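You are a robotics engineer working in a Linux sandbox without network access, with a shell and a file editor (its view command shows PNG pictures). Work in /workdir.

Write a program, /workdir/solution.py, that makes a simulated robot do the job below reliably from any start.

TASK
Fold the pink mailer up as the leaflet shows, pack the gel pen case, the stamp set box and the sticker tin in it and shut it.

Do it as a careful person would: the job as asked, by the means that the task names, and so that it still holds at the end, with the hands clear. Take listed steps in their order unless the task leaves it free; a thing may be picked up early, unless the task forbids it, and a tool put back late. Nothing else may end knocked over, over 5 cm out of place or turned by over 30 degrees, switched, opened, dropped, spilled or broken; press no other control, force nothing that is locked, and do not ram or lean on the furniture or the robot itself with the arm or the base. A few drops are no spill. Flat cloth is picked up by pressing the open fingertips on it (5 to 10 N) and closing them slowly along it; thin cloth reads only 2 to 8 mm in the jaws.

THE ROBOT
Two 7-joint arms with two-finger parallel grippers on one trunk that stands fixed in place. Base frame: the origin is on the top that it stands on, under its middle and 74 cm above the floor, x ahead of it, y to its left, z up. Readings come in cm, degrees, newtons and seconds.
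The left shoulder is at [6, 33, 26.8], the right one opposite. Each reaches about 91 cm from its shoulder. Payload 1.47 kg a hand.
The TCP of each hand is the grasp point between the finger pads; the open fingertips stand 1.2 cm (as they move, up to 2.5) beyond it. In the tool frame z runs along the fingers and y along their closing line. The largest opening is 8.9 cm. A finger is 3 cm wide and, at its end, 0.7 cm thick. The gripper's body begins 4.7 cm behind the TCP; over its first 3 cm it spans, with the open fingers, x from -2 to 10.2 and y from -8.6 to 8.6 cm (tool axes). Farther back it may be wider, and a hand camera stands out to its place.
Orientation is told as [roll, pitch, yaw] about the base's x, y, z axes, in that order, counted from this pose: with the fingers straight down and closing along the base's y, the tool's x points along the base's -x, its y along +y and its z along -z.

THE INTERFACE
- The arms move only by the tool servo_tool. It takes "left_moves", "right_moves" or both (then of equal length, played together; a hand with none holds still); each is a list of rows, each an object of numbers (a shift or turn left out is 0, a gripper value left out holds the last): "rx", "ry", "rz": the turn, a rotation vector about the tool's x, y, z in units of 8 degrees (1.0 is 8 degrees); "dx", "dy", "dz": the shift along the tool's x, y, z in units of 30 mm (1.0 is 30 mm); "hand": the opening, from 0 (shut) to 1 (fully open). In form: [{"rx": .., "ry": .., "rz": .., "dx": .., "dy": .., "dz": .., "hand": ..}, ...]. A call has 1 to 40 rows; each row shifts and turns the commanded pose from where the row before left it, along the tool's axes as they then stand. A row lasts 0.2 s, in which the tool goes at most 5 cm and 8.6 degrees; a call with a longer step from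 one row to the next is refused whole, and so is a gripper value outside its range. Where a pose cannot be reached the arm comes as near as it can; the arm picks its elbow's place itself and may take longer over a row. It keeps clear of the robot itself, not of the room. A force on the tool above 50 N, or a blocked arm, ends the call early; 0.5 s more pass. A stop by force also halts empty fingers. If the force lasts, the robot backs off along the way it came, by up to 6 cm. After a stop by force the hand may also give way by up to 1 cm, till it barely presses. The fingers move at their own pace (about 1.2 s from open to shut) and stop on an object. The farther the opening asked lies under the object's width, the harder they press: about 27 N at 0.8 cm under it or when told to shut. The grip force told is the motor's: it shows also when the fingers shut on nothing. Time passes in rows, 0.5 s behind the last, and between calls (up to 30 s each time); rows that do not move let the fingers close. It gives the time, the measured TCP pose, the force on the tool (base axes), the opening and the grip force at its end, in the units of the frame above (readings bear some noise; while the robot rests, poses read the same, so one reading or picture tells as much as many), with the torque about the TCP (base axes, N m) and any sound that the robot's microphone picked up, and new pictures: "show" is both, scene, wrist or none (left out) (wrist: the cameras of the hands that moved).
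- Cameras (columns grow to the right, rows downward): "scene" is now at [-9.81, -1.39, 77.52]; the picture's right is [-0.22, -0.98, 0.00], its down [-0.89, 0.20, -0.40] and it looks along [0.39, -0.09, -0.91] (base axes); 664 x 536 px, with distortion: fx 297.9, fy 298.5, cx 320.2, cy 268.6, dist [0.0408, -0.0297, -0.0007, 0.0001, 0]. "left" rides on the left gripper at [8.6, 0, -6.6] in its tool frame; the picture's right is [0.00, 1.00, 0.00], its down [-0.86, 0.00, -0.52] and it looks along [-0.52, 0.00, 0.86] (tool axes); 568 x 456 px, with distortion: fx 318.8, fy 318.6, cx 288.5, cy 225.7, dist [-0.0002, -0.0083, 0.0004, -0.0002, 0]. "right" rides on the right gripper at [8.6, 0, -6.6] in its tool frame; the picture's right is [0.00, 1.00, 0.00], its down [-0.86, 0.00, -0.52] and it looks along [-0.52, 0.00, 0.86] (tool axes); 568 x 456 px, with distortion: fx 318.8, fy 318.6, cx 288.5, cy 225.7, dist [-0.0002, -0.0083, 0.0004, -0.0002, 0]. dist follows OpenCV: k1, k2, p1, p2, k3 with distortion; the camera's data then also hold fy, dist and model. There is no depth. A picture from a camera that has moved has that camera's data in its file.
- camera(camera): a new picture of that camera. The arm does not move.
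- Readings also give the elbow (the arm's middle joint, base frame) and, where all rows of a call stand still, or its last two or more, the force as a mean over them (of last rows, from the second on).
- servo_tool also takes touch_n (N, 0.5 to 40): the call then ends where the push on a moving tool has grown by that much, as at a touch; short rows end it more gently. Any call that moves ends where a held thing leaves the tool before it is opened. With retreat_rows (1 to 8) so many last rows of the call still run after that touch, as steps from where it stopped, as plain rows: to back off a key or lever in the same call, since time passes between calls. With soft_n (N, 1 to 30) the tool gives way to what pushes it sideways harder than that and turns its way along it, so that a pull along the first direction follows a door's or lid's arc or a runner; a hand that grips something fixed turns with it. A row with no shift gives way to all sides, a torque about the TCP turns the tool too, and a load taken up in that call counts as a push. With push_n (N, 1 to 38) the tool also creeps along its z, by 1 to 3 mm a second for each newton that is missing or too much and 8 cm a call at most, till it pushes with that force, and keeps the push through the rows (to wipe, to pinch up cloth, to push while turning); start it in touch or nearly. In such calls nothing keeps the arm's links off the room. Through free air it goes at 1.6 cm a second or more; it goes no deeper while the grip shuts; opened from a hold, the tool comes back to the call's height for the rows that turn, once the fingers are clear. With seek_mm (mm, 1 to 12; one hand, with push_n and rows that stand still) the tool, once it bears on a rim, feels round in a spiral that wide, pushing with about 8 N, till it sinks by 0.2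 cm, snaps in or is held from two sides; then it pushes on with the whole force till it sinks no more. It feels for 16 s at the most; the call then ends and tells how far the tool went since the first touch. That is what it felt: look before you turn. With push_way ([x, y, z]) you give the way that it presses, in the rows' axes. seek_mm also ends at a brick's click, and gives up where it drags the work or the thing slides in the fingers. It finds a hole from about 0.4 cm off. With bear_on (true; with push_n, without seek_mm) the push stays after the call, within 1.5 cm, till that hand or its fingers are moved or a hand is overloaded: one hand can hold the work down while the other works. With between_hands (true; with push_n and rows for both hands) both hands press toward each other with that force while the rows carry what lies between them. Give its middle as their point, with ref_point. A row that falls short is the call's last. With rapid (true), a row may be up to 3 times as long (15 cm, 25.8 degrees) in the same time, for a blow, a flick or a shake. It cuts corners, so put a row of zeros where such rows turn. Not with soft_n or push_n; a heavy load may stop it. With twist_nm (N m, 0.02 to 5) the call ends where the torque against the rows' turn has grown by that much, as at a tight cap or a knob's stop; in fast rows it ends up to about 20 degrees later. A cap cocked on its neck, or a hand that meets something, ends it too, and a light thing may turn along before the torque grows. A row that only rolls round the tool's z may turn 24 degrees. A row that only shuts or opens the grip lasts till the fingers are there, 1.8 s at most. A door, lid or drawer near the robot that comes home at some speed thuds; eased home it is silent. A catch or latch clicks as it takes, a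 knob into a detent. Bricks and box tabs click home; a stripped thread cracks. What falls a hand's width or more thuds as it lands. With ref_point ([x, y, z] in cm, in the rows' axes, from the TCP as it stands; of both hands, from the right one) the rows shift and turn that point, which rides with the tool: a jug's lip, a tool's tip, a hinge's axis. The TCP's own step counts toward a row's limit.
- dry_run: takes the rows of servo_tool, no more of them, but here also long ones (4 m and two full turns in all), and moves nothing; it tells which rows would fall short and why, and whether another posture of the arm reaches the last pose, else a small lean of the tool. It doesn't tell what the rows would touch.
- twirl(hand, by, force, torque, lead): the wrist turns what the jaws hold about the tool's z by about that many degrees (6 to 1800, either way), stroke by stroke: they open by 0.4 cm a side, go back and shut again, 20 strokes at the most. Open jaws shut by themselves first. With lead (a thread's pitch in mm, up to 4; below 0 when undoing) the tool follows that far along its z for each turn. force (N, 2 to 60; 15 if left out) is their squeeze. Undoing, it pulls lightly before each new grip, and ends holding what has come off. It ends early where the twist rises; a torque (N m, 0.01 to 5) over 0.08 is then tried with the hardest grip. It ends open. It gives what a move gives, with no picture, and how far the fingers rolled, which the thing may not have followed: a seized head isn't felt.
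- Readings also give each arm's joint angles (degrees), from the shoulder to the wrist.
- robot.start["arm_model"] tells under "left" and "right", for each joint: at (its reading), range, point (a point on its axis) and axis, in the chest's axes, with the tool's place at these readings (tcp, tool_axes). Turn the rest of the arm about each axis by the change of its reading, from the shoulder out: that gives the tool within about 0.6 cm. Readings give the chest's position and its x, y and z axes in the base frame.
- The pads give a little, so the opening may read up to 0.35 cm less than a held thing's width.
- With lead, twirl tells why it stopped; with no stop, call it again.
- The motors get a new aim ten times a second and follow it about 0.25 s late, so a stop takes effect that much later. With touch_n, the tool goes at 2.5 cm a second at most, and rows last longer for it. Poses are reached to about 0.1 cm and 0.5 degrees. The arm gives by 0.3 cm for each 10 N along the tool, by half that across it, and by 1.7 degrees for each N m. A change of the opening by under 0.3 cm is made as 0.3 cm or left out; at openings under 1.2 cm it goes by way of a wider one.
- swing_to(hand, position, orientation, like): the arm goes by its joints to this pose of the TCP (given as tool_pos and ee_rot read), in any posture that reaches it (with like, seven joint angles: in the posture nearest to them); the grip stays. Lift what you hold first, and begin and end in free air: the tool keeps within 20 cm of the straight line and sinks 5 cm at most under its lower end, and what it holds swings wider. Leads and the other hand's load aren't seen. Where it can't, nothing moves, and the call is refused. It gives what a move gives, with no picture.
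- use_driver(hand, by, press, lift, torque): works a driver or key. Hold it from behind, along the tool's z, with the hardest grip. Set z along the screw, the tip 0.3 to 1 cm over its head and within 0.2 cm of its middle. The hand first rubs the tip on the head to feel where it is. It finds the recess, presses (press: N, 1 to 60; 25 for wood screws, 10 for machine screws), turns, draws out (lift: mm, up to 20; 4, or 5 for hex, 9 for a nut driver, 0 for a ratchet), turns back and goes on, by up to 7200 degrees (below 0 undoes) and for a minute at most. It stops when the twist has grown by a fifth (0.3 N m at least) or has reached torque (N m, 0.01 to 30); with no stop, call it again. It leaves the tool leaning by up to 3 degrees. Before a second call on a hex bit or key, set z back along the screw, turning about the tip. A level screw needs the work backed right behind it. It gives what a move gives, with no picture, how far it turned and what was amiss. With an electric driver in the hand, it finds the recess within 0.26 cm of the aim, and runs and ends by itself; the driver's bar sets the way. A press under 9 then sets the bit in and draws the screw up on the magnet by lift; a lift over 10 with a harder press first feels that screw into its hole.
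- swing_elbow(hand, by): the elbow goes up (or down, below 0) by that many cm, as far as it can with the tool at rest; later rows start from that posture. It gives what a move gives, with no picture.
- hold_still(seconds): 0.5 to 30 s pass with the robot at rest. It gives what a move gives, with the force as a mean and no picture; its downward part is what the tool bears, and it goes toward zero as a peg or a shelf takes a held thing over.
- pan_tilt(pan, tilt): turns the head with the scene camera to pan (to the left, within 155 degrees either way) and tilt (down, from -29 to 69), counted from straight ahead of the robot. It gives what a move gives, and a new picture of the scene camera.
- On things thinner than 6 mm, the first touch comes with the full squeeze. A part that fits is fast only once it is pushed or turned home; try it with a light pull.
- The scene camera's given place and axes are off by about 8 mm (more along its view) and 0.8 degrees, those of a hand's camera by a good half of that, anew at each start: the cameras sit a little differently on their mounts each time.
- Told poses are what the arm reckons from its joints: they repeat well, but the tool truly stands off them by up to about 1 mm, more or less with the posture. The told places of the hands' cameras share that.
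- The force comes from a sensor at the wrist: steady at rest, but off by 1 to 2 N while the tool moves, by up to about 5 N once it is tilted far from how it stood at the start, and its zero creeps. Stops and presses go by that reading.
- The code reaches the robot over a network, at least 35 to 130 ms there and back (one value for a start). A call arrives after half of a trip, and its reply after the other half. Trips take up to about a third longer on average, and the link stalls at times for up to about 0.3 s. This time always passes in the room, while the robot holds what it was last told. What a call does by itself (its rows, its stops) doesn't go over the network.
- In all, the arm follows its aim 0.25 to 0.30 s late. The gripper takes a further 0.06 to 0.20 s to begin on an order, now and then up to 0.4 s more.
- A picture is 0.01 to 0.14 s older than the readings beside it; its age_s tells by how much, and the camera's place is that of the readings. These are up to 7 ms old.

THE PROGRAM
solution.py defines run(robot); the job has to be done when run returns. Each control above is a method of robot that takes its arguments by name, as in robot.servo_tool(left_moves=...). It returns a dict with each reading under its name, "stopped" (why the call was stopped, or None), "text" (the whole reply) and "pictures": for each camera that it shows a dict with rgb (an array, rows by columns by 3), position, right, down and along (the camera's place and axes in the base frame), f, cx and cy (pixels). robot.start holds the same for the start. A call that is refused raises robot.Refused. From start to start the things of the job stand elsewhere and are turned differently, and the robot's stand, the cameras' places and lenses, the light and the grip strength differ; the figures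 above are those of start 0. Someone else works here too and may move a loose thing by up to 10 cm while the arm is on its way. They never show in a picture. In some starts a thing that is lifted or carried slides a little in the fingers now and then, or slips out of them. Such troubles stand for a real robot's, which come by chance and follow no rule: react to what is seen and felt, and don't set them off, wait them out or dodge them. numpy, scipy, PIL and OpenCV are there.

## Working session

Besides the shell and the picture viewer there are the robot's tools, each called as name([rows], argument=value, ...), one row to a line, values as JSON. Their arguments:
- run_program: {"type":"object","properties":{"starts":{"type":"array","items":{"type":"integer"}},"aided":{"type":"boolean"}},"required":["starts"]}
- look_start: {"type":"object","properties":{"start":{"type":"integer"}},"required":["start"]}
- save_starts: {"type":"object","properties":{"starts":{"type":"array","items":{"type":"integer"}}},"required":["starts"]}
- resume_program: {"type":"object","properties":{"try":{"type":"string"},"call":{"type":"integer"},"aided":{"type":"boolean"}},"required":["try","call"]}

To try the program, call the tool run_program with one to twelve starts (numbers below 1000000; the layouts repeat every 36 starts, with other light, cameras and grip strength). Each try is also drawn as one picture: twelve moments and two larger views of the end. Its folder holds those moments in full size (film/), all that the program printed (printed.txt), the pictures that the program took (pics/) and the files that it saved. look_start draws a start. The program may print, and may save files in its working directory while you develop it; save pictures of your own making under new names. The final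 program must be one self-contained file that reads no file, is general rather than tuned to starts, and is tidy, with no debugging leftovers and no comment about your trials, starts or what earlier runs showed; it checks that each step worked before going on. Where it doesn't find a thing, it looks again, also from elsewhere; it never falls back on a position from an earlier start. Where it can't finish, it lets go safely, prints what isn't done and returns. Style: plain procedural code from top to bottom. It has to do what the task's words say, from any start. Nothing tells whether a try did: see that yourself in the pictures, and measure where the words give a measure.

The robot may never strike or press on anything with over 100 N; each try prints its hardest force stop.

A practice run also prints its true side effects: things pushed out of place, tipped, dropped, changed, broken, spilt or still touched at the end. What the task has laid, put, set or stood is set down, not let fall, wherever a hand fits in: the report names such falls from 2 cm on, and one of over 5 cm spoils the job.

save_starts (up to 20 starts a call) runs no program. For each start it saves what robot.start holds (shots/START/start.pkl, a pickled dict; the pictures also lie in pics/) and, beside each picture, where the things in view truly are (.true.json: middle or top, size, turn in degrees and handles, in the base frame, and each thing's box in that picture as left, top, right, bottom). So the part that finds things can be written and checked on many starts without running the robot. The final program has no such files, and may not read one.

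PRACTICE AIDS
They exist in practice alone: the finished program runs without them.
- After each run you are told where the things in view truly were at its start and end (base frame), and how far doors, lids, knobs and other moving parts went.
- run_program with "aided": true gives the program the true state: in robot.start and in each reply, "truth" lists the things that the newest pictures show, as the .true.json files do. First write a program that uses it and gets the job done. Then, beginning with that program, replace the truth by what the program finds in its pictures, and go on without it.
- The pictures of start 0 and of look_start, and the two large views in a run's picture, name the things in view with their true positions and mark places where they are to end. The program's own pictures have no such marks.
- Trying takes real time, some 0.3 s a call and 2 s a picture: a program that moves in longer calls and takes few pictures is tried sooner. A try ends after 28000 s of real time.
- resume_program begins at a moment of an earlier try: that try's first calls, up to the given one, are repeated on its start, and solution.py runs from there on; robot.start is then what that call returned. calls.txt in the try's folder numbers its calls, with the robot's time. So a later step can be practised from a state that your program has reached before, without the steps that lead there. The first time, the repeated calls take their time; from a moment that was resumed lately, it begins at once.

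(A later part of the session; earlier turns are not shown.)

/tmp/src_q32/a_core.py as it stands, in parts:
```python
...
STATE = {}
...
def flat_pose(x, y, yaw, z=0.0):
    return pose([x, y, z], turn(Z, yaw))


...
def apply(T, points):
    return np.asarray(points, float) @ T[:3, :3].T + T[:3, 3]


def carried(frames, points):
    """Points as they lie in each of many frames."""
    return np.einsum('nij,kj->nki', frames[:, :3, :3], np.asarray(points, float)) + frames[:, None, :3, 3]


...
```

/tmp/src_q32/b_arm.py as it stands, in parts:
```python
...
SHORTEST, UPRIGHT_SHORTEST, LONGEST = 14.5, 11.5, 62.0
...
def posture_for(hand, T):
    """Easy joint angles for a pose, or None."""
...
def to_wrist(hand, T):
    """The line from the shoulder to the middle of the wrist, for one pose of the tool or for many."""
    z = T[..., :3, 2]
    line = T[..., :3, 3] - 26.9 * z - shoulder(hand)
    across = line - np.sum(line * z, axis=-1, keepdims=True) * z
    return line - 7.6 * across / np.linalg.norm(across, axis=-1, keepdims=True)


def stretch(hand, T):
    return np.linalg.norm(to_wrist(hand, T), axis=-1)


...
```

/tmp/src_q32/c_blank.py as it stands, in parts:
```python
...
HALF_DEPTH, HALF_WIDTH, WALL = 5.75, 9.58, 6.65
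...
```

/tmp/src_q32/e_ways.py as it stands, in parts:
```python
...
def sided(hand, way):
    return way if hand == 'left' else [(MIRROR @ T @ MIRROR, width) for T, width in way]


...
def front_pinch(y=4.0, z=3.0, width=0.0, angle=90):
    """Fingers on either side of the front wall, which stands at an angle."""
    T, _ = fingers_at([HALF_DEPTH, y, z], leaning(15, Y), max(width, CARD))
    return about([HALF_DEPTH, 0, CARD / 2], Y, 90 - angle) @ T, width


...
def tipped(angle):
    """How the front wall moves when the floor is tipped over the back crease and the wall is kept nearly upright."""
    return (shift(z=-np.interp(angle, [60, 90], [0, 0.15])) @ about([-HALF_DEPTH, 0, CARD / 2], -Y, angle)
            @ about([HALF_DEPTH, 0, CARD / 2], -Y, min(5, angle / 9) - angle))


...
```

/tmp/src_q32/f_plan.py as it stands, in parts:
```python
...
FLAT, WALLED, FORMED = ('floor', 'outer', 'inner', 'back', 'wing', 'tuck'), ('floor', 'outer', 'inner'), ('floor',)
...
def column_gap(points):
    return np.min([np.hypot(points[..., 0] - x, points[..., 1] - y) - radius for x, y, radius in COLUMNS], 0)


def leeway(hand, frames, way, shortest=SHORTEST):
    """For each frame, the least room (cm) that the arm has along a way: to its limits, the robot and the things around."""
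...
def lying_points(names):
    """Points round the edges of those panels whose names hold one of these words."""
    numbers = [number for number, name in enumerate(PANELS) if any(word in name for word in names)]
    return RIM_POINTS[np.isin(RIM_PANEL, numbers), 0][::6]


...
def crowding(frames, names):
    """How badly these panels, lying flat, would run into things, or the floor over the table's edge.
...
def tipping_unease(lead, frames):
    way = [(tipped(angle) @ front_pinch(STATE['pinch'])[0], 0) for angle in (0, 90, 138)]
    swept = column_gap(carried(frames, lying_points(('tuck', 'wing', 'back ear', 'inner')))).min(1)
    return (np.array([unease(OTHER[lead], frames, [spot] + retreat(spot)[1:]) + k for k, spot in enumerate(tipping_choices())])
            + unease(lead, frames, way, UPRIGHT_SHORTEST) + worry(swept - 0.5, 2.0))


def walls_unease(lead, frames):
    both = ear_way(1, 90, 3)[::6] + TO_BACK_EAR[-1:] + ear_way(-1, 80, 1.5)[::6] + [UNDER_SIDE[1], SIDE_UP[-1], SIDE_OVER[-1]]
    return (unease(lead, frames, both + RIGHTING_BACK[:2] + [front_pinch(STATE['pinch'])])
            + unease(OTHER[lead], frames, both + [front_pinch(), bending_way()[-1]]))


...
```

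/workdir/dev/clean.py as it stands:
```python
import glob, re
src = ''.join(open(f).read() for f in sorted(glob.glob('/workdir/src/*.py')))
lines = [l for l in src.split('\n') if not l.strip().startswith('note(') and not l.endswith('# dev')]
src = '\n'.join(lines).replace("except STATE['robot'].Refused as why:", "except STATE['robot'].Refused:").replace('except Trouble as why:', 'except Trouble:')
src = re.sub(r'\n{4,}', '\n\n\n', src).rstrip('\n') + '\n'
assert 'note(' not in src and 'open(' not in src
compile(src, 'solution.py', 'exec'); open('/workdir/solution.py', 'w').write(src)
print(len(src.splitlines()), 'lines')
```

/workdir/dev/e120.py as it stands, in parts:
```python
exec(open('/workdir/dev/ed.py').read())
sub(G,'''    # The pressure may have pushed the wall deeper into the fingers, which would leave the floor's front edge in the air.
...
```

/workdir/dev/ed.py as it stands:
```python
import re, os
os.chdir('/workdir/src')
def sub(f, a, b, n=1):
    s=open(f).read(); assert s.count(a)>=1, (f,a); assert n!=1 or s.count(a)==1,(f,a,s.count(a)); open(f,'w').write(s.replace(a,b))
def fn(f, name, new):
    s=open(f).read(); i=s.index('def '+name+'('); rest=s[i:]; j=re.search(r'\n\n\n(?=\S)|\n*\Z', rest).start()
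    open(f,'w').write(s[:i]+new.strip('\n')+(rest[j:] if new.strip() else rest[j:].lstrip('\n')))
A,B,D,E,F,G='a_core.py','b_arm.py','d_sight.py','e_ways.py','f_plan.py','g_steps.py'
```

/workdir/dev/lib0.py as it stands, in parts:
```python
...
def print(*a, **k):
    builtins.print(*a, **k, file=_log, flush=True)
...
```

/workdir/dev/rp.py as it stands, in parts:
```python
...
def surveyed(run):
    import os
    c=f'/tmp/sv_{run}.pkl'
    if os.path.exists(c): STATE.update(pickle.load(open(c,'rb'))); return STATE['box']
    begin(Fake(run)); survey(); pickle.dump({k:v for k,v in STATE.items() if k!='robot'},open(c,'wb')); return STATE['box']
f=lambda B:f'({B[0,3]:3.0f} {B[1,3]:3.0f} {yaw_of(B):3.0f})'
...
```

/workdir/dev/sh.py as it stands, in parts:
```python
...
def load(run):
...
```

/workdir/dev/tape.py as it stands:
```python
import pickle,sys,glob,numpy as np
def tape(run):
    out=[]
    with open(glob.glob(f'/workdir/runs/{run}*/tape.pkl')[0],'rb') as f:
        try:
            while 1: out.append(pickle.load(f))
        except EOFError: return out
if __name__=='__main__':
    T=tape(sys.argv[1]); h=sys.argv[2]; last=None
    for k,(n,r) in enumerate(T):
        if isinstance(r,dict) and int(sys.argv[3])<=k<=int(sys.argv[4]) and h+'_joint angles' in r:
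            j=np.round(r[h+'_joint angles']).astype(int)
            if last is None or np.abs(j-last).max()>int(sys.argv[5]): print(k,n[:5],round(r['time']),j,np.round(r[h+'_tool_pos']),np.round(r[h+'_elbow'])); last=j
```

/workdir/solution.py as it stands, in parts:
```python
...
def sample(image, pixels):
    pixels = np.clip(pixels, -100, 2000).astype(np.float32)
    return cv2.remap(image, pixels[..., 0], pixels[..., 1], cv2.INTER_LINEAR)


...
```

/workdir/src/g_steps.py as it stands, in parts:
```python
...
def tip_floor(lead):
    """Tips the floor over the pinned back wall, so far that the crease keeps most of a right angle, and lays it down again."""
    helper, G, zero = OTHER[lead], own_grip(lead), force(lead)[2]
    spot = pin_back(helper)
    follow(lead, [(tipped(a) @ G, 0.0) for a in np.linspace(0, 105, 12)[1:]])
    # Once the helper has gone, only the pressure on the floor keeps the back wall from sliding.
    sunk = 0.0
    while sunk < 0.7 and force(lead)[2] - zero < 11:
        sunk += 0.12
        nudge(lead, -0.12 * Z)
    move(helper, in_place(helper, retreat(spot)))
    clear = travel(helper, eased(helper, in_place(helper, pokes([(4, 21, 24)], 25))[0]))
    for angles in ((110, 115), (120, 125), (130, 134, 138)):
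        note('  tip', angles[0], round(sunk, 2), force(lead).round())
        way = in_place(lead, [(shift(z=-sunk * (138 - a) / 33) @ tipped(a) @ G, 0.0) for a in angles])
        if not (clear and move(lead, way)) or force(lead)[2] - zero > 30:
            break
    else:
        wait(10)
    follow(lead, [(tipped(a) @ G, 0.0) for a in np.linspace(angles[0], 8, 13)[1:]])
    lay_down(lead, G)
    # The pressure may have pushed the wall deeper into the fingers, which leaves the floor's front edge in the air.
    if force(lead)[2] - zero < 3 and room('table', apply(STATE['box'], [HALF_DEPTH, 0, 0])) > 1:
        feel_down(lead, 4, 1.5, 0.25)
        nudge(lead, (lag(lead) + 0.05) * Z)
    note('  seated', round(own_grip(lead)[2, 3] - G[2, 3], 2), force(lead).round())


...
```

View /workdir/runs/111_start471/film.png

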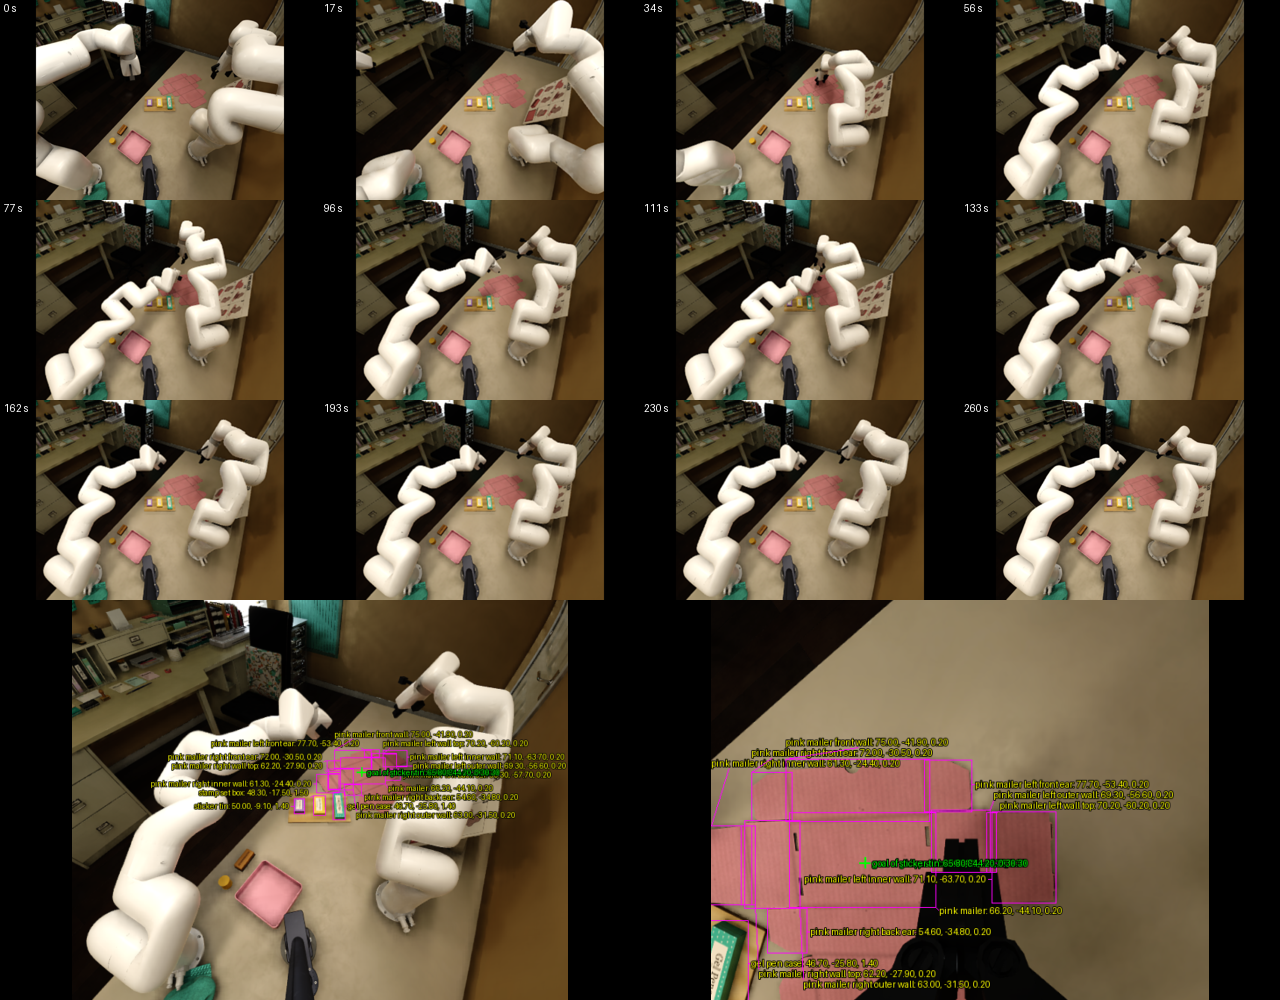

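```bash
cd /workdir/dev; python3 - <<'E'
exec(open('/workdir/dev/ed.py').read())
sub(G,"apply(STATE['box'], [HALF_DEPTH, 0, 0])) > 1:","apply(STATE['box'], [HALF_DEPTH, 0, 0])) > -2.5:")
E
python3 tape.py 118_start551 right 118 142 3; python3 - <<'E'
from rp import *
from tape import tape
B=surveyed('118_start551'); STATE['pinch']=0.5
T=tape('118_start551')
b=[s for s in load('118_start551') if s['call']==125][0]['box']; print(f(b))
for a in (0,60,90,105,120,125,130,138):
    P=(b@sided('right',[(tipped(a)@front_pinch(0.5)[0],0)])[0][0]); print(a,P[:3,3].round(1),stretch('right',P).round(1),to_wrist('right',P).round(1), np.round(posture_for('right',P)) if posture_for('right',P) is not None else None)
print(STATE['arms']['right']['range'])
for p in ((31,-24,-46),(27,3,31),(33,-21,-46),(33,-18,-40),(30,-15,-30),(30,-12,-10),(30,-9,0),(29,-6,12)):
    F=flat_pose(*p)[None]
    way=[(tipped(angle) @ front_pinch(STATE['pinch'])[0], 0) for angle in (0, 90, 138)]
    print(p,'tip',tipping_unease('right',F)[:,0].round(1),'lead',leeway('right',F,sided('right',way),UPRIGHT_SHORTEST).round(1),'swept',column_gap(carried(F, lying_points(('tuck', 'wing', 'back ear', 'inner')))).min(1).round(1),'crowd',crowding(F,FLAT).round(1),'walls',walls_unease('right',F).round(1),walls_unease('left',F).round(1),crowding(F,WALLED).round(1))
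E
```

```text
118 servo 196 [ 20 -25 -24 175  25  29 118] [ 30. -28.   5.] [ -1. -38.  55.]
122 servo 204 [ 26 -11 -31 163  32  32 106] [ 35. -29.   5.] [  6. -36.  56.]
123 servo 205 [ 21 -20 -16 175  21  13 122] [ 34. -28.   5.] [  2. -36.  56.]
131 servo 216 [ 24 -72  24 177  23  58 161] [ 24. -18.  17.] [-19. -42.  40.]
136 servo 223 [ 25 -74  32 177  31  60 162] [ 23. -16.  16.] [-20. -42.  39.]
137 servo 224 [ 35 -70  28 179  25  55 171] [ 21. -15.  15.] [-17. -46.  41.]
139 servo 228 [  8 -23   0 174  27  18 119] [ 34. -29.   6.] [ -0. -34.  56.]
140 servo 230 [ 13 -18  -4 174  33  14 114] [ 34. -29.   5.] [  2. -34.  56.]
( 31 -23 -45)
0 [ 34.4 -28.4   5.4] 16.3 [16.  -0.2  3.1] [ -3. -18.  16. 172.  47.  18. 105.]
60 [ 30.  -23.9  15.3] 16.6 [10.6  3.4 12.3] [ -52.  -38.   46.  154. -132.  -51.  -86.]
90 [ 26.  -19.8  16.7] 16.6 [ 7.4  5.7 13.7] [ -38.  -47.   43.  156. -133.  -56.  -72.]
105 [ 23.9 -17.7  16.3] 16.3 [ 6.1  6.9 13.4] [105. -37. -36. 156. 138. -52.  54.]
120 [ 22.  -15.7  15.2] 15.6 [ 4.9  8.2 12.4] [109. -32. -34. 156. 139. -49.  60.]
125 [ 21.4 -15.1  14.6] 15.3 [ 4.6  8.6 11.9] [110. -30. -33. 156. 139. -47.  62.]
130 [ 20.8 -14.6  14. ] 15.0 [ 4.3  8.9 11.3] [111. -28. -33. 157. 140. -45.  64.]
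138 [ 20.  -13.7  12.9] 14.5 [ 3.9  9.5 10.2] [112. -25. -31. 157. 140. -42.  66.]
[[-175.  175.]
 [-116.  118.]
 [-175.  175.]
 [  -3.  181.]
 [-175.  175.]
 [ -95.  178.]
 [-175.  175.]]
(31, -24, -46) tip [13.1 14.1 15.1] lead [0.8] swept [0.4] crowd [1.7] walls [568.6] [568.6] [93.2]
(27, 3, 31) tip [157.2   8.5 234. ] lead [3.7] swept [2.1] crowd [1.2] walls [602.2] [602.2] [1.2]
(33, -21, -46) tip [11.2 12.2 13.2] lead [0.] swept [1.] crowd [124.9] walls [571.9] [571.9] [87.5]
(33, -18, -40) tip [6.4 7.4 8.4] lead [0.5] swept [2.3] crowd [348.1] walls [586.4] [593.1] [79.9]
(30, -15, -30) tip [40.2 11.3  6.1] lead [1.] swept [2.3] crowd [464.7] walls [510.4] [553.] [113.4]
(30, -12, -10) tip [259.8 373.9 238.5] lead [1.1] swept [3.3] crowd [245.7] walls [414.6] [427.] [49.5]
(30, -9, 0) tip [248.5 516.8 462.1] lead [2.6] swept [3.] crowd [123.6] walls [442.4] [618.4] [17.8]
(29, -6, 12) tip [ 64.5 329.  543.5] lead [2.8] swept [2.6] crowd [0.1] walls [410.4] [467.8] [0.]
```

```bash
cd /workdir; ls; ls src dev | head -100; diff -r src src_bak_1450
```

```text
dev
old
pics
runs
shots
solution.py
src
src_bak_1010
src_bak_1135
src_bak_1300
src_bak_1450
start0
v
dev:
clean.py
dev.py
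dev0.py
e1.py
e10.py
e11.py
e119.py
e12.py
e120.py
e13.py
e2.py
e3.py
e4.py
e5.py
e6.py
e7.py
e8.py
e9.py
ed.py
f1.py
f10.py
f11.py
f2.py
f3.py
f4.py
f5.py
f6.py
f7.py
f8.py
f9.py
fz.py
g1.py
g2.py
g3.py
g4.py
g5.py
g6.py
g7.py
geo.py
h1.py
ik1.py
keys.pkl
lay.py
lib0.py
log.txt
lw.sh
m046.pkl
maps.py
mk.py
mock.py
mont.py
off.py
ortho.py
p0.py
p1.py
p2.py
p3.py
q0.py
q1.py
q10.py
q11.py
q12.py
q13.py
q14.py
q15.py
q2.py
q20.py
q21.py
q22.py
q23.py
q24.py
q25.py
q26.py
q27.py
q28.py
q29.py
q3.py
q30.py
q31.py
q32.py
q33.py
q4.py
q5.py
q6.py
q7.py
q8.py
q9.py
r1.py
r10.py
r2.py
r3.py
r4.py
r5.py
r6.py
r7.py
r8.py
r9.py
rp.py
sh.py
diff -r src/g_steps.py src_bak_1450/g_steps.py
286,289c286,288
<     # The pressure may have pushed the wall deeper into the fingers, which leaves the floor's front edge in the air.
<     if force(lead)[2] - zero < 3 and room('table', apply(STATE['box'], [HALF_DEPTH, 0, 0])) > -2.5:
<         feel_down(lead, 4, 1.5, 0.25)
<         nudge(lead, (lag(lead) + 0.05) * Z)
---
>     # The pressure may have pushed the wall deeper into the fingers, which would leave the floor's front edge in the air.
>     feel_down(lead, 4, 1.5, 0.25)
>     nudge(lead, (lag(lead) + 0.05) * Z)
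```

```bash
cd /workdir/dev; python3 clean.py; cd ..; wc -l solution.py; python3 -m pyflakes solution.py 2>/dev/null | head; python3 -c "
import ast;ast.parse(open('/workdir/solution.py').read())
import random
s=random.SystemRandom().sample(range(1000,1000000),12);print(s,[x%36 for x in s])"; grep -n -i -E "note\(|# dev|truth|open\(|imwrite|pickle" solution.py | head
```

```text
1964 lines
1964 solution.py
[999972, 681722, 661444, 251880, 596839, 695921, 391428, 842733, 342668, 381798, 260391, 143610] [0, 26, 16, 24, 31, 5, 0, 9, 20, 18, 3, 6]
```

run_program(starts=[999972,681722,661444,251880,596839,695921,391428,842733,342668,381798,260391,143610])

```text
start 999972: the program ran to its end; ended at 561 s after 297 calls; force stops 0; side effects: none; picture: runs/120_start999972/film.png
truly, at the start (base frame, cm): pink mailer middle [28.9, -28.5, 0.2], turned 125.0 degrees; gel pen case middle [19.2, 17.6, 1.4], turned 33.0 degrees; pink mailer inside top [28.6, -28.7, 0.3], turned 125.0 degrees; stamp set box middle [23.9, 10.5, 1.5], turned 33.0 degrees; sticker tin middle [28.6, 3.4, 1.4], turned 33.0 degrees; pink mailer left wall top middle [38.4, -42.1, 0.2], turned to 0.0 degrees (shut 90.0, open 0.0); pink mailer left inner wall middle [40.5, -45.1, 0.2], turned to 0.0 degrees (shut 90.0, open 0.0); pink mailer left outer wall middle [36.3, -39.1, 0.2], turned to -0.0 degrees (shut 90.0, open 0.0); pink mailer left front ear middle [43.0, -33.0, 0.2], turned to -0.0 degrees (shut 90.0, open 0.0); pink mailer left back ear middle [28.3, -43.3, 0.2], turned to 0.0 degrees (shut 90.0, open 0.0); order board middle [23.9, 10.5, 0.3], turned 33.0 degrees; pink mailer right front ear middle [29.5, -13.7, 0.2], turned to -0.0 degrees (shut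 90.0, open 0.0); pink mailer front wall middle [36.4, -23.3, 0.2], turned to 0.0 degrees (shut 90.0, open 0.0); pink mailer back wall middle [21.4, -33.7, 0.2], turned to -0.0 degrees (shut 90.0, open 0.0); pink mailer lid middle [14.1, -38.8, 0.2], turned to -0.0 degrees (shut 90.0, open 0.0); burnisher middle [41.5, 39.0, 1.2], turned 94.0 degrees
truly, at the end (base frame, cm): pink mailer middle [44.4, -28.7, 0.2], turned 91.0 degrees; pink mailer inside top [44.0, -28.7, 0.3], turned 91.0 degrees; stamp set box middle [45.2, -29.0, 2.8], turned 88.0 degrees; sticker tin middle [44.3, -28.7, 4.4], turned 88.0 degrees; pink mailer right wall top middle [44.3, -19.4, 6.9], turned to 84.8 degrees (shut 90.0, open 0.0); pink mailer right lid wing middle [44.1, -20.5, 4.3], turned to 95.7 degrees (shut 90.0, open 0.0); pink mailer right inner wall middle [44.3, -19.8, 3.6], turned to 94.5 degrees (shut 90.0, open 0.0); pink mailer right outer wall middle [44.3, -19.1, 3.5], turned to 89.6 degrees (shut 90.0, open 0.0); pink mailer lid middle [44.2, -28.7, 6.7], turned to 91.5 degrees (shut 90.0, open 0.0); pink mailer tuck flap middle [49.8, -28.6, 3.6], turned to 88.1 degrees (shut 90.0, open 0.0); pink mailer front wall middle [50.2, -28.6, 3.5], turned to 90.5 degrees (shut 90.0, open 0.0); pink mailer back wall middle [38.7, -28.8, 3.5], turned to 89.6 degrees (shut 90.0, open 0.0); pink mailer left wall top middle [44.6, -38.0, 6.9], turned to 87.8 degrees (shut 90.0, open 0.0); pink mailer left outer wall middle [44.6, -38.3, 3.5], turned to 89.6 degrees (shut 90.0, open 0.0); pink mailer left lid wing middle [44.3, -36.8, 4.3], turned to 98.4 degrees (shut 90.0, open 0.0); pink mailer left inner wall middle [44.6, -37.6, 3.6], turned to 91.6 degrees (shut 90.0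, open 0.0)
truly, parts that move: pink mailer left wall top turns from 90 (shut) to 0 (open) degrees: 0 at the start, 0 to 89 on the way, 87.8 at the end; pink mailer left inner wall turns from 90 (shut) to 0 (open) degrees: 0 at the start, 0 to 105.1 on the way, 91.6 at the end; pink mailer left outer wall turns from 90 (shut) to 0 (open) degrees: -0 at the start, -1.7 to 90 on the way, 89.6 at the end; pink mailer left front ear turns from 90 (shut) to 0 (open) degrees: -0 at the start, -0 to 164.6 on the way, 89.5 at the end; pink mailer left back ear turns from 90 (shut) to 0 (open) degrees: 0 at the start, -0.7 to 158.9 on the way, 89.5 at the end; pink mailer right front ear turns from 90 (shut) to 0 (open) degrees: -0 at the start, -0 to 165.6 on the way, 89.5 at the end; pink mailer front wall turns from 90 (shut) to 0 (open) degrees: 0 at the start, -43.7 to 91 on the way, 90.5 at the end; pink mailer back wall turns from 90 (shut) to 0 (open) degrees: -0 at the start, -0 to 137.3 on the way, 89.6 at the end
Done: the mailer is folded, packed and shut.

start 681722: the program ran to its end; ended at 651 s after 341 calls; force stops 0; side effects: none; picture: runs/120_start681722/film.png
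truly, at the start (base frame, cm): pink mailer middle [27.7, -27.2, 0.2], turned 129.0 degrees; gel pen case middle [24.1, 15.6, 1.4], turned 167.0 degrees; pink mailer inside top [27.4, -27.5, 0.3], turned 129.0 degrees; stamp set box middle [26.0, 23.9, 1.5], turned 167.0 degrees; sticker tin middle [27.9, 32.2, 1.4], turned 167.0 degrees; pink mailer front wall middle [34.8, -21.5, 0.2], turned to 0.0 degrees (shut 90.0, open 0.0); pink mailer right front ear middle [27.3, -12.4, 0.2], turned to -0.0 degrees (shut 90.0, open 0.0); order board middle [26.0, 23.9, 0.3], turned 167.0 degrees; pink mailer right outer wall middle [19.6, -17.2, 0.2], turned to -0.0 degrees (shut 90.0, open 0.0); pink mailer left front ear middle [42.1, -30.8, 0.2], turned to -0.0 degrees (shut 90.0, open 0.0); pink mailer right wall top middle [17.3, -14.3, 0.2], turned to 0.0 degrees (shut 90.0, open 0.0); pink mailer right inner wall middle [15.0, -11.5, 0.2], turned to 0.0 degrees (shut 90.0, open 0.0); pink mailer left outer wall middle [35.8, -37.3, 0.2], turned to -0.0 degrees (shut 90.0, open 0.0); pink mailer back wall middle [20.6, -33.0, 0.2], turned to -0.0 degrees (shut 90.0, open 0.0); pink mailer right back ear middle [13.3, -23.7, 0.2], turned to 0.0 degrees (shut 90.0, open 0.0); pink mailer left wall top middle [38.2, -40.2, 0.2], turned to 0.0 degrees (shut 90.0, open 0.0)
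truly, at the end (base frame, cm): pink mailer middle [38.6, -20.1, 0.2], turned 88.0 degrees; gel pen case middle [39.9, -20.2, 1.1], turned 88.0 degrees; stamp set box middle [39.0, -19.8, 2.8], turned -92.0 degrees; sticker tin middle [38.6, -19.9, 4.4], turned 88.0 degrees; pink mailer right wall top middle [38.9, -10.8, 6.9], turned to 86.7 degrees (shut 90.0, open 0.0); pink mailer right lid wing middle [38.7, -11.9, 4.2], turned to 95.4 degrees (shut 90.0, open 0.0); pink mailer right inner wall middle [38.9, -11.2, 3.6], turned to 92.7 degrees (shut 90.0, open 0.0); pink mailer right outer wall middle [38.9, -10.5, 3.5], turned to 89.6 degrees (shut 90.0, open 0.0); pink mailer lid middle [38.5, -20.1, 6.7], turned to 91.5 degrees (shut 90.0, open 0.0); pink mailer left wall top middle [38.3, -29.4, 6.9], turned to 88.4 degrees (shut 90.0, open 0.0); pink mailer tuck flap middle [44.1, -20.3, 3.5], turned to 88.1 degrees (shut 90.0, open 0.0); pink mailer back wall middle [32.9, -19.9, 3.5], turned to 90.2 degrees (shut 90.0, open 0.0); pink mailer front wall middle [44.4, -20.3, 3.5], turned to 90.2 degrees (shut 90.0, open 0.0); pink mailer left outer wall middle [38.3, -29.7, 3.5], turned to 89.6 degrees (shut 90.0, open 0.0); pink mailer left lid wing middle [38.2, -28.2, 4.2], turned to 98.9 degrees (shut 90.0, open 0.0); pink mailer left inner wall middle [38.3, -29.0, 3.6], turned to 91.0 degrees (shut 90.0, open 0.0)
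truly, parts that move: pink mailer front wall turns from 90 (shut) to 0 (open) degrees: 0 at the start, -42.9 to 91.1 on the way, 90.2 at the end; pink mailer right front ear turns from 90 (shut) to 0 (open) degrees: -0 at the start, -0 to 164.2 on the way, 89.6 at the end; pink mailer right outer wall turns from 90 (shut) to 0 (open) degrees: -0 at the start, -1.4 to 90.4 on the way, 89.6 at the end; pink mailer left front ear turns from 90 (shut) to 0 (open) degrees: -0 at the start, -0 to 164.2 on the way, 89.5 at the end; pink mailer right wall top turns from 90 (shut) to 0 (open) degrees: 0 at the start, -0.1 to 88.3 on the way, 86.7 at the end; pink mailer right inner wall turns from 90 (shut) to 0 (open) degrees: 0 at the start, 0 to 109.8 on the way, 92.7 at the end; pink mailer left outer wall turns from 90 (shut) to 0 (open) degrees: -0 at the start, -1.4 to 90 on the way, 89.6 at the end; pink mailer back wall turns from 90 (shut) to 0 (open) degrees: -0 at the start, -0 to 137 on the way, 90.2 at the end
Done: the mailer is folded, packed and shut.

start 661444: the program ran to its end; ended at 621 s after 333 calls; force stops 0; side effects: none; picture: runs/120_start661444/film.png
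truly, at the start (base frame, cm): pink mailer middle [28.4, -55.3, 0.2], turned 82.0 degrees; gel pen case middle [26.4, -6.5, 1.4], turned -4.0 degrees; pink mailer inside top [28.0, -55.2, 0.3], turned 82.0 degrees; stamp set box middle [25.8, -14.9, 1.5], turned -4.0 degrees; sticker tin middle [25.1, -23.4, 1.4], turned -4.0 degrees; pink mailer right wall top middle [30.6, -38.8, 0.2], turned to 0.0 degrees (shut 90.0, open 0.0); pink mailer right front ear middle [38.8, -44.8, 0.2], turned to -0.0 degrees (shut 90.0, open 0.0); pink mailer right outer wall middle [30.1, -42.4, 0.2], turned to -0.0 degrees (shut 90.0, open 0.0); pink mailer right inner wall middle [31.1, -35.2, 0.2], turned to 0.0 degrees (shut 90.0, open 0.0); burnisher middle [41.5, 19.0, 1.2], turned 94.0 degrees; pink mailer right back ear middle [21.1, -42.4, 0.2], turned to 0.0 degrees (shut 90.0, open 0.0); order board middle [25.8, -14.9, 0.3], turned -4.0 degrees; pink mailer front wall middle [37.4, -56.5, 0.2], turned to 0.0 degrees (shut 90.0, open 0.0); pink mailer back wall middle [19.3, -54.0, 0.2], turned to -0.0 degrees (shut 90.0, open 0.0); caddy middle [26.5, 23.0, 1.8], turned 90.0 degrees; pink mailer left front ear middle [35.7, -68.2, 0.2], turned to -0.0 degrees (shut 90.0, open 0.0)
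truly, at the end (base frame, cm): pink mailer middle [39.0, -47.6, 0.2], turned 95.0 degrees; gel pen case middle [40.4, -47.5, 1.1], turned 95.0 degrees; stamp set box middle [39.5, -48.2, 2.8], turned 95.0 degrees; sticker tin middle [38.9, -47.8, 4.4], turned 95.0 degrees; pink mailer right wall top middle [38.2, -38.4, 6.9], turned to 86.4 degrees (shut 90.0, open 0.0); pink mailer right lid wing middle [38.1, -39.5, 4.3], turned to 95.8 degrees (shut 90.0, open 0.0); pink mailer right inner wall middle [38.3, -38.8, 3.6], turned to 93.0 degrees (shut 90.0, open 0.0); pink mailer right outer wall middle [38.2, -38.1, 3.5], turned to 89.6 degrees (shut 90.0, open 0.0); pink mailer lid middle [38.8, -47.6, 6.8], turned to 91.2 degrees (shut 90.0, open 0.0); pink mailer tuck flap middle [44.4, -47.2, 3.7], turned to 88.4 degrees (shut 90.0, open 0.0); pink mailer front wall middle [44.7, -47.1, 3.5], turned to 90.4 degrees (shut 90.0, open 0.0); pink mailer back wall middle [33.3, -48.1, 3.5], turned to 89.5 degrees (shut 90.0, open 0.0); pink mailer left wall top middle [39.8, -56.9, 6.9], turned to 82.5 degrees (shut 90.0, open 0.0); pink mailer left outer wall middle [39.9, -57.2, 3.5], turned to 89.6 degrees (shut 90.0, open 0.0); pink mailer left lid wing middle [39.5, -55.8, 4.3], turned to 96.4 degrees (shut 90.0, open 0.0); pink mailer left inner wall middle [39.8, -56.5, 3.6], turned to 96.8 degrees (shut 90.0, open 0.0)
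truly, parts that move: pink mailer right wall top turns from 90 (shut) to 0 (open) degrees: 0 at the start, 0 to 86.7 on the way, 86.4 at the end; pink mailer right front ear turns from 90 (shut) to 0 (open) degrees: -0 at the start, -0 to 164.9 on the way, 89.5 at the end; pink mailer right outer wall turns from 90 (shut) to 0 (open) degrees: -0 at the start, -1.4 to 90.5 on the way, 89.6 at the end; pink mailer right inner wall turns from 90 (shut) to 0 (open) degrees: 0 at the start, 0 to 98.9 on the way, 93 at the end; pink mailer right back ear turns from 90 (shut) to 0 (open) degrees: 0 at the start, 0 to 162.5 on the way, 89.5 at the end; pink mailer front wall turns from 90 (shut) to 0 (open) degrees: 0 at the start, -43.9 to 91.1 on the way, 90.4 at the end; pink mailer back wall turns from 90 (shut) to 0 (open) degrees: -0 at the start, -0 to 137.2 on the way, 89.5 at the end; pink mailer left front ear turns from 90 (shut) to 0 (open) degrees: -0 at the start, -0 to 164.8 on the way, 89.5 at the end
Done: the mailer is folded, packed and shut.

start 251880: the program ran to its end; ended at 541 s after 292 calls; force stops 0; side effects: none; picture: runs/120_start251880/film.png
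truly, at the start (base frame, cm): pink mailer middle [28.1, -29.4, 0.2], turned 121.0 degrees; gel pen case middle [37.7, 8.0, 1.4], turned -112.0 degrees; pink mailer inside top [27.8, -29.6, 0.3], turned 121.0 degrees; stamp set box middle [29.8, 11.1, 1.5], turned -112.0 degrees; sticker tin middle [21.9, 14.3, 1.4], turned -112.0 degrees; order board middle [29.8, 11.1, 0.3], turned -112.0 degrees; pink mailer right front ear middle [29.6, -14.6, 0.2], turned to -0.0 degrees (shut 90.0, open 0.0); pink mailer left inner wall middle [38.7, -46.7, 0.2], turned to 0.0 degrees (shut 90.0, open 0.0); pink mailer left wall top middle [36.8, -43.6, 0.2], turned to 0.0 degrees (shut 90.0, open 0.0); pink mailer left front ear middle [41.9, -34.8, 0.2], turned to -0.0 degrees (shut 90.0, open 0.0); pink mailer left outer wall middle [34.9, -40.4, 0.2], turned to -0.0 degrees (shut 90.0, open 0.0); pink mailer front wall middle [35.8, -24.6, 0.2], turned to 0.0 degrees (shut 90.0, open 0.0); pink mailer right wall top middle [19.4, -15.2, 0.2], turned to 0.0 degrees (shut 90.0, open 0.0); pink mailer right inner wall middle [17.5, -12.1, 0.2], turned to 0.0 degrees (shut 90.0, open 0.0); pink mailer right outer wall middle [21.3, -18.3, 0.2], turned to -0.0 degrees (shut 90.0, open 0.0); burnisher middle [41.5, 39.0, 1.2], turned 94.0 degrees
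truly, at the end (base frame, cm): pink mailer middle [43.4, -29.9, 0.2], turned 95.0 degrees; gel pen case middle [44.5, -29.6, 1.1], turned 94.0 degrees; stamp set box middle [44.0, -29.5, 2.8], turned 95.0 degrees; sticker tin middle [43.5, -29.6, 4.4], turned 95.0 degrees; pink mailer right wall top middle [42.7, -20.7, 6.9], turned to 86.2 degrees (shut 90.0, open 0.0); pink mailer right lid wing middle [42.5, -21.7, 4.3], turned to 94.8 degrees (shut 90.0, open 0.0); pink mailer right inner wall middle [42.7, -21.1, 3.6], turned to 93.2 degrees (shut 90.0, open 0.0); pink mailer right outer wall middle [42.7, -20.3, 3.5], turned to 89.6 degrees (shut 90.0, open 0.0); pink mailer lid middle [43.2, -29.9, 6.7], turned to 91.5 degrees (shut 90.0, open 0.0); pink mailer tuck flap middle [48.8, -29.5, 3.6], turned to 88.1 degrees (shut 90.0, open 0.0); pink mailer back wall middle [37.7, -30.4, 3.5], turned to 89.6 degrees (shut 90.0, open 0.0); pink mailer front wall middle [49.1, -29.5, 3.5], turned to 90.6 degrees (shut 90.0, open 0.0); pink mailer left wall top middle [44.2, -39.2, 6.9], turned to 86.7 degrees (shut 90.0, open 0.0); pink mailer left outer wall middle [44.2, -39.5, 3.5], turned to 89.6 degrees (shut 90.0, open 0.0); pink mailer left lid wing middle [43.8, -38.0, 4.3], turned to 99.4 degrees (shut 90.0, open 0.0); pink mailer left inner wall middle [44.1, -38.8, 3.6], turned to 92.6 degrees (shut 90.0, open 0.0)
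truly, parts that move: pink mailer right front ear turns from 90 (shut) to 0 (open) degrees: -0 at the start, -0 to 163.3 on the way, 89.5 at the end; pink mailer left inner wall turns from 90 (shut) to 0 (open) degrees: 0 at the start, 0 to 108.7 on the way, 92.6 at the end; pink mailer left wall top turns from 90 (shut) to 0 (open) degrees: 0 at the start, 0 to 87.5 on the way, 86.7 at the end; pink mailer left front ear turns from 90 (shut) to 0 (open) degrees: -0 at the start, -0 to 164.2 on the way, 89.5 at the end; pink mailer left outer wall turns from 90 (shut) to 0 (open) degrees: -0 at the start, -1.5 to 89.9 on the way, 89.6 at the end; pink mailer front wall turns from 90 (shut) to 0 (open) degrees: 0 at the start, -43.2 to 91.1 on the way, 90.6 at the end; pink mailer right wall top turns from 90 (shut) to 0 (open) degrees: 0 at the start, 0 to 88 on the way, 86.2 at the end; pink mailer right inner wall turns from 90 (shut) to 0 (open) degrees: 0 at the start, 0 to 108.7 on the way, 93.2 at the end
Done: the mailer is folded, packed and shut.

start 596839: the program ran to its end; ended at 580 s after 329 calls; force stops 0; side effects: none; picture: runs/120_start596839/film.png
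truly, at the start (base frame, cm): pink mailer middle [34.3, -25.3, 0.2], turned 60.0 degrees; gel pen case middle [27.1, 26.0, 1.4], turned 12.0 degrees; pink mailer inside top [33.9, -25.1, 0.3], turned 60.0 degrees; stamp set box middle [28.9, 17.7, 1.5], turned 12.0 degrees; sticker tin middle [30.6, 9.4, 1.4], turned 12.0 degrees; order board middle [28.9, 17.7, 0.3], turned 12.0 degrees; pink mailer right inner wall middle [44.4, -7.8, 0.2], turned to 0.0 degrees (shut 90.0, open 0.0); pink mailer right wall top middle [42.6, -10.9, 0.2], turned to 0.0 degrees (shut 90.0, open 0.0); pink mailer front wall middle [42.1, -29.9, 0.2], turned to 0.0 degrees (shut 90.0, open 0.0); pink mailer right back ear middle [32.4, -10.6, 0.2], turned to 0.0 degrees (shut 90.0, open 0.0); pink mailer right front ear middle [47.9, -19.6, 0.2], turned to -0.0 degrees (shut 90.0, open 0.0); pink mailer right outer wall middle [40.8, -14.1, 0.2], turned to -0.0 degrees (shut 90.0, open 0.0); pink mailer back wall middle [26.4, -20.7, 0.2], turned to -0.0 degrees (shut 90.0, open 0.0); pink mailer left front ear middle [36.1, -40.0, 0.2], turned to -0.0 degrees (shut 90.0, open 0.0); pink mailer right lid wing middle [24.1, -6.8, 0.2], turned to 0.0 degrees (shut 90.0, open 0.0); pink mailer left outer wall middle [27.8, -36.5, 0.2], turned to -0.0 degrees (shut 90.0, open 0.0)
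truly, at the end (base frame, cm): pink mailer middle [42.2, -22.7, 0.2], turned 88.0 degrees; gel pen case middle [43.3, -22.8, 1.1], turned 88.0 degrees; pink mailer inside top [41.8, -22.7, 0.3], turned 88.0 degrees; stamp set box middle [42.7, -22.5, 2.8], turned 88.0 degrees; sticker tin middle [42.3, -22.8, 4.4], turned 88.0 degrees; pink mailer right wall top middle [42.5, -13.4, 6.9], turned to 81.7 degrees (shut 90.0, open 0.0); pink mailer right lid wing middle [42.2, -14.5, 4.3], turned to 95.4 degrees (shut 90.0, open 0.0); pink mailer right inner wall middle [42.5, -13.8, 3.7], turned to 97.6 degrees (shut 90.0, open 0.0); pink mailer right outer wall middle [42.5, -13.1, 3.5], turned to 89.6 degrees (shut 90.0, open 0.0); pink mailer lid middle [42.0, -22.7, 6.8], turned to 91.2 degrees (shut 90.0, open 0.0); pink mailer tuck flap middle [47.6, -22.9, 3.7], turned to 88.4 degrees (shut 90.0, open 0.0); pink mailer back wall middle [36.4, -22.5, 3.5], turned to 89.4 degrees (shut 90.0, open 0.0); pink mailer front wall middle [47.9, -22.9, 3.5], turned to 90.5 degrees (shut 90.0, open 0.0); pink mailer left wall top middle [41.9, -32.0, 6.9], turned to 87.9 degrees (shut 90.0, open 0.0); pink mailer left outer wall middle [41.9, -32.3, 3.5], turned to 89.6 degrees (shut 90.0, open 0.0); pink mailer left lid wing middle [41.7, -30.8, 4.3], turned to 98.3 degrees (shut 90.0, open 0.0)
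truly, parts that move: pink mailer right inner wall turns from 90 (shut) to 0 (open) degrees: 0 at the start, 0 to 109.6 on the way, 97.6 at the end; pink mailer right wall top turns from 90 (shut) to 0 (open) degrees: 0 at the start, 0 to 83.9 on the way, 81.7 at the end; pink mailer front wall turns from 90 (shut) to 0 (open) degrees: 0 at the start, -43.8 to 91.1 on the way, 90.5 at the end; pink mailer right back ear turns from 90 (shut) to 0 (open) degrees: 0 at the start, 0 to 160.4 on the way, 89.5 at the end; pink mailer right front ear turns from 90 (shut) to 0 (open) degrees: -0 at the start, -0 to 163.9 on the way, 89.5 at the end; pink mailer right outer wall turns from 90 (shut) to 0 (open) degrees: -0 at the start, -0.4 to 90.5 on the way, 89.6 at the end; pink mailer back wall turns from 90 (shut) to 0 (open) degrees: -0 at the start, -0 to 137.2 on the way, 89.4 at the end; pink mailer left front ear turns from 90 (shut) to 0 (open) degrees: -0 at the start, -0 to 165.1 on the way, 89.5 at the end
Done: the mailer is folded, packed and shut.

start 695921: the program ran to its end; ended at 544 s after 294 calls; force stops 0; side effects: none; picture: runs/120_start695921/film.png
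truly, at the start (base frame, cm): pink mailer middle [29.5, -32.2, 0.2], turned 113.0 degrees; gel pen case middle [14.0, 14.5, 1.4], turned 64.0 degrees; pink mailer inside top [29.1, -32.3, 0.3], turned 113.0 degrees; stamp set box middle [21.6, 10.7, 1.5], turned 64.0 degrees; sticker tin middle [29.2, 6.9, 1.4], turned 64.0 degrees; pink mailer left front ear middle [42.3, -39.6, 0.2], turned to -0.0 degrees (shut 90.0, open 0.0); pink mailer left wall top middle [35.9, -47.5, 0.2], turned to 0.0 degrees (shut 90.0, open 0.0); pink mailer left outer wall middle [34.4, -44.1, 0.2], turned to -0.0 degrees (shut 90.0, open 0.0); pink mailer left inner wall middle [37.2, -50.9, 0.2], turned to 0.0 degrees (shut 90.0, open 0.0); pink mailer front wall middle [37.8, -28.7, 0.2], turned to 0.0 degrees (shut 90.0, open 0.0); pink mailer back wall middle [21.0, -35.7, 0.2], turned to -0.0 degrees (shut 90.0, open 0.0); pink mailer right front ear middle [33.2, -17.8, 0.2], turned to -0.0 degrees (shut 90.0, open 0.0); order board middle [21.6, 10.7, 0.3], turned 64.0 degrees; pink mailer right inner wall middle [21.7, -13.5, 0.2], turned to 0.0 degrees (shut 90.0, open 0.0); pink mailer right outer wall middle [24.5, -20.2, 0.2], turned to -0.0 degrees (shut 90.0, open 0.0); pink mailer right wall top middle [23.1, -16.8, 0.2], turned to 0.0 degrees (shut 90.0, open 0.0)
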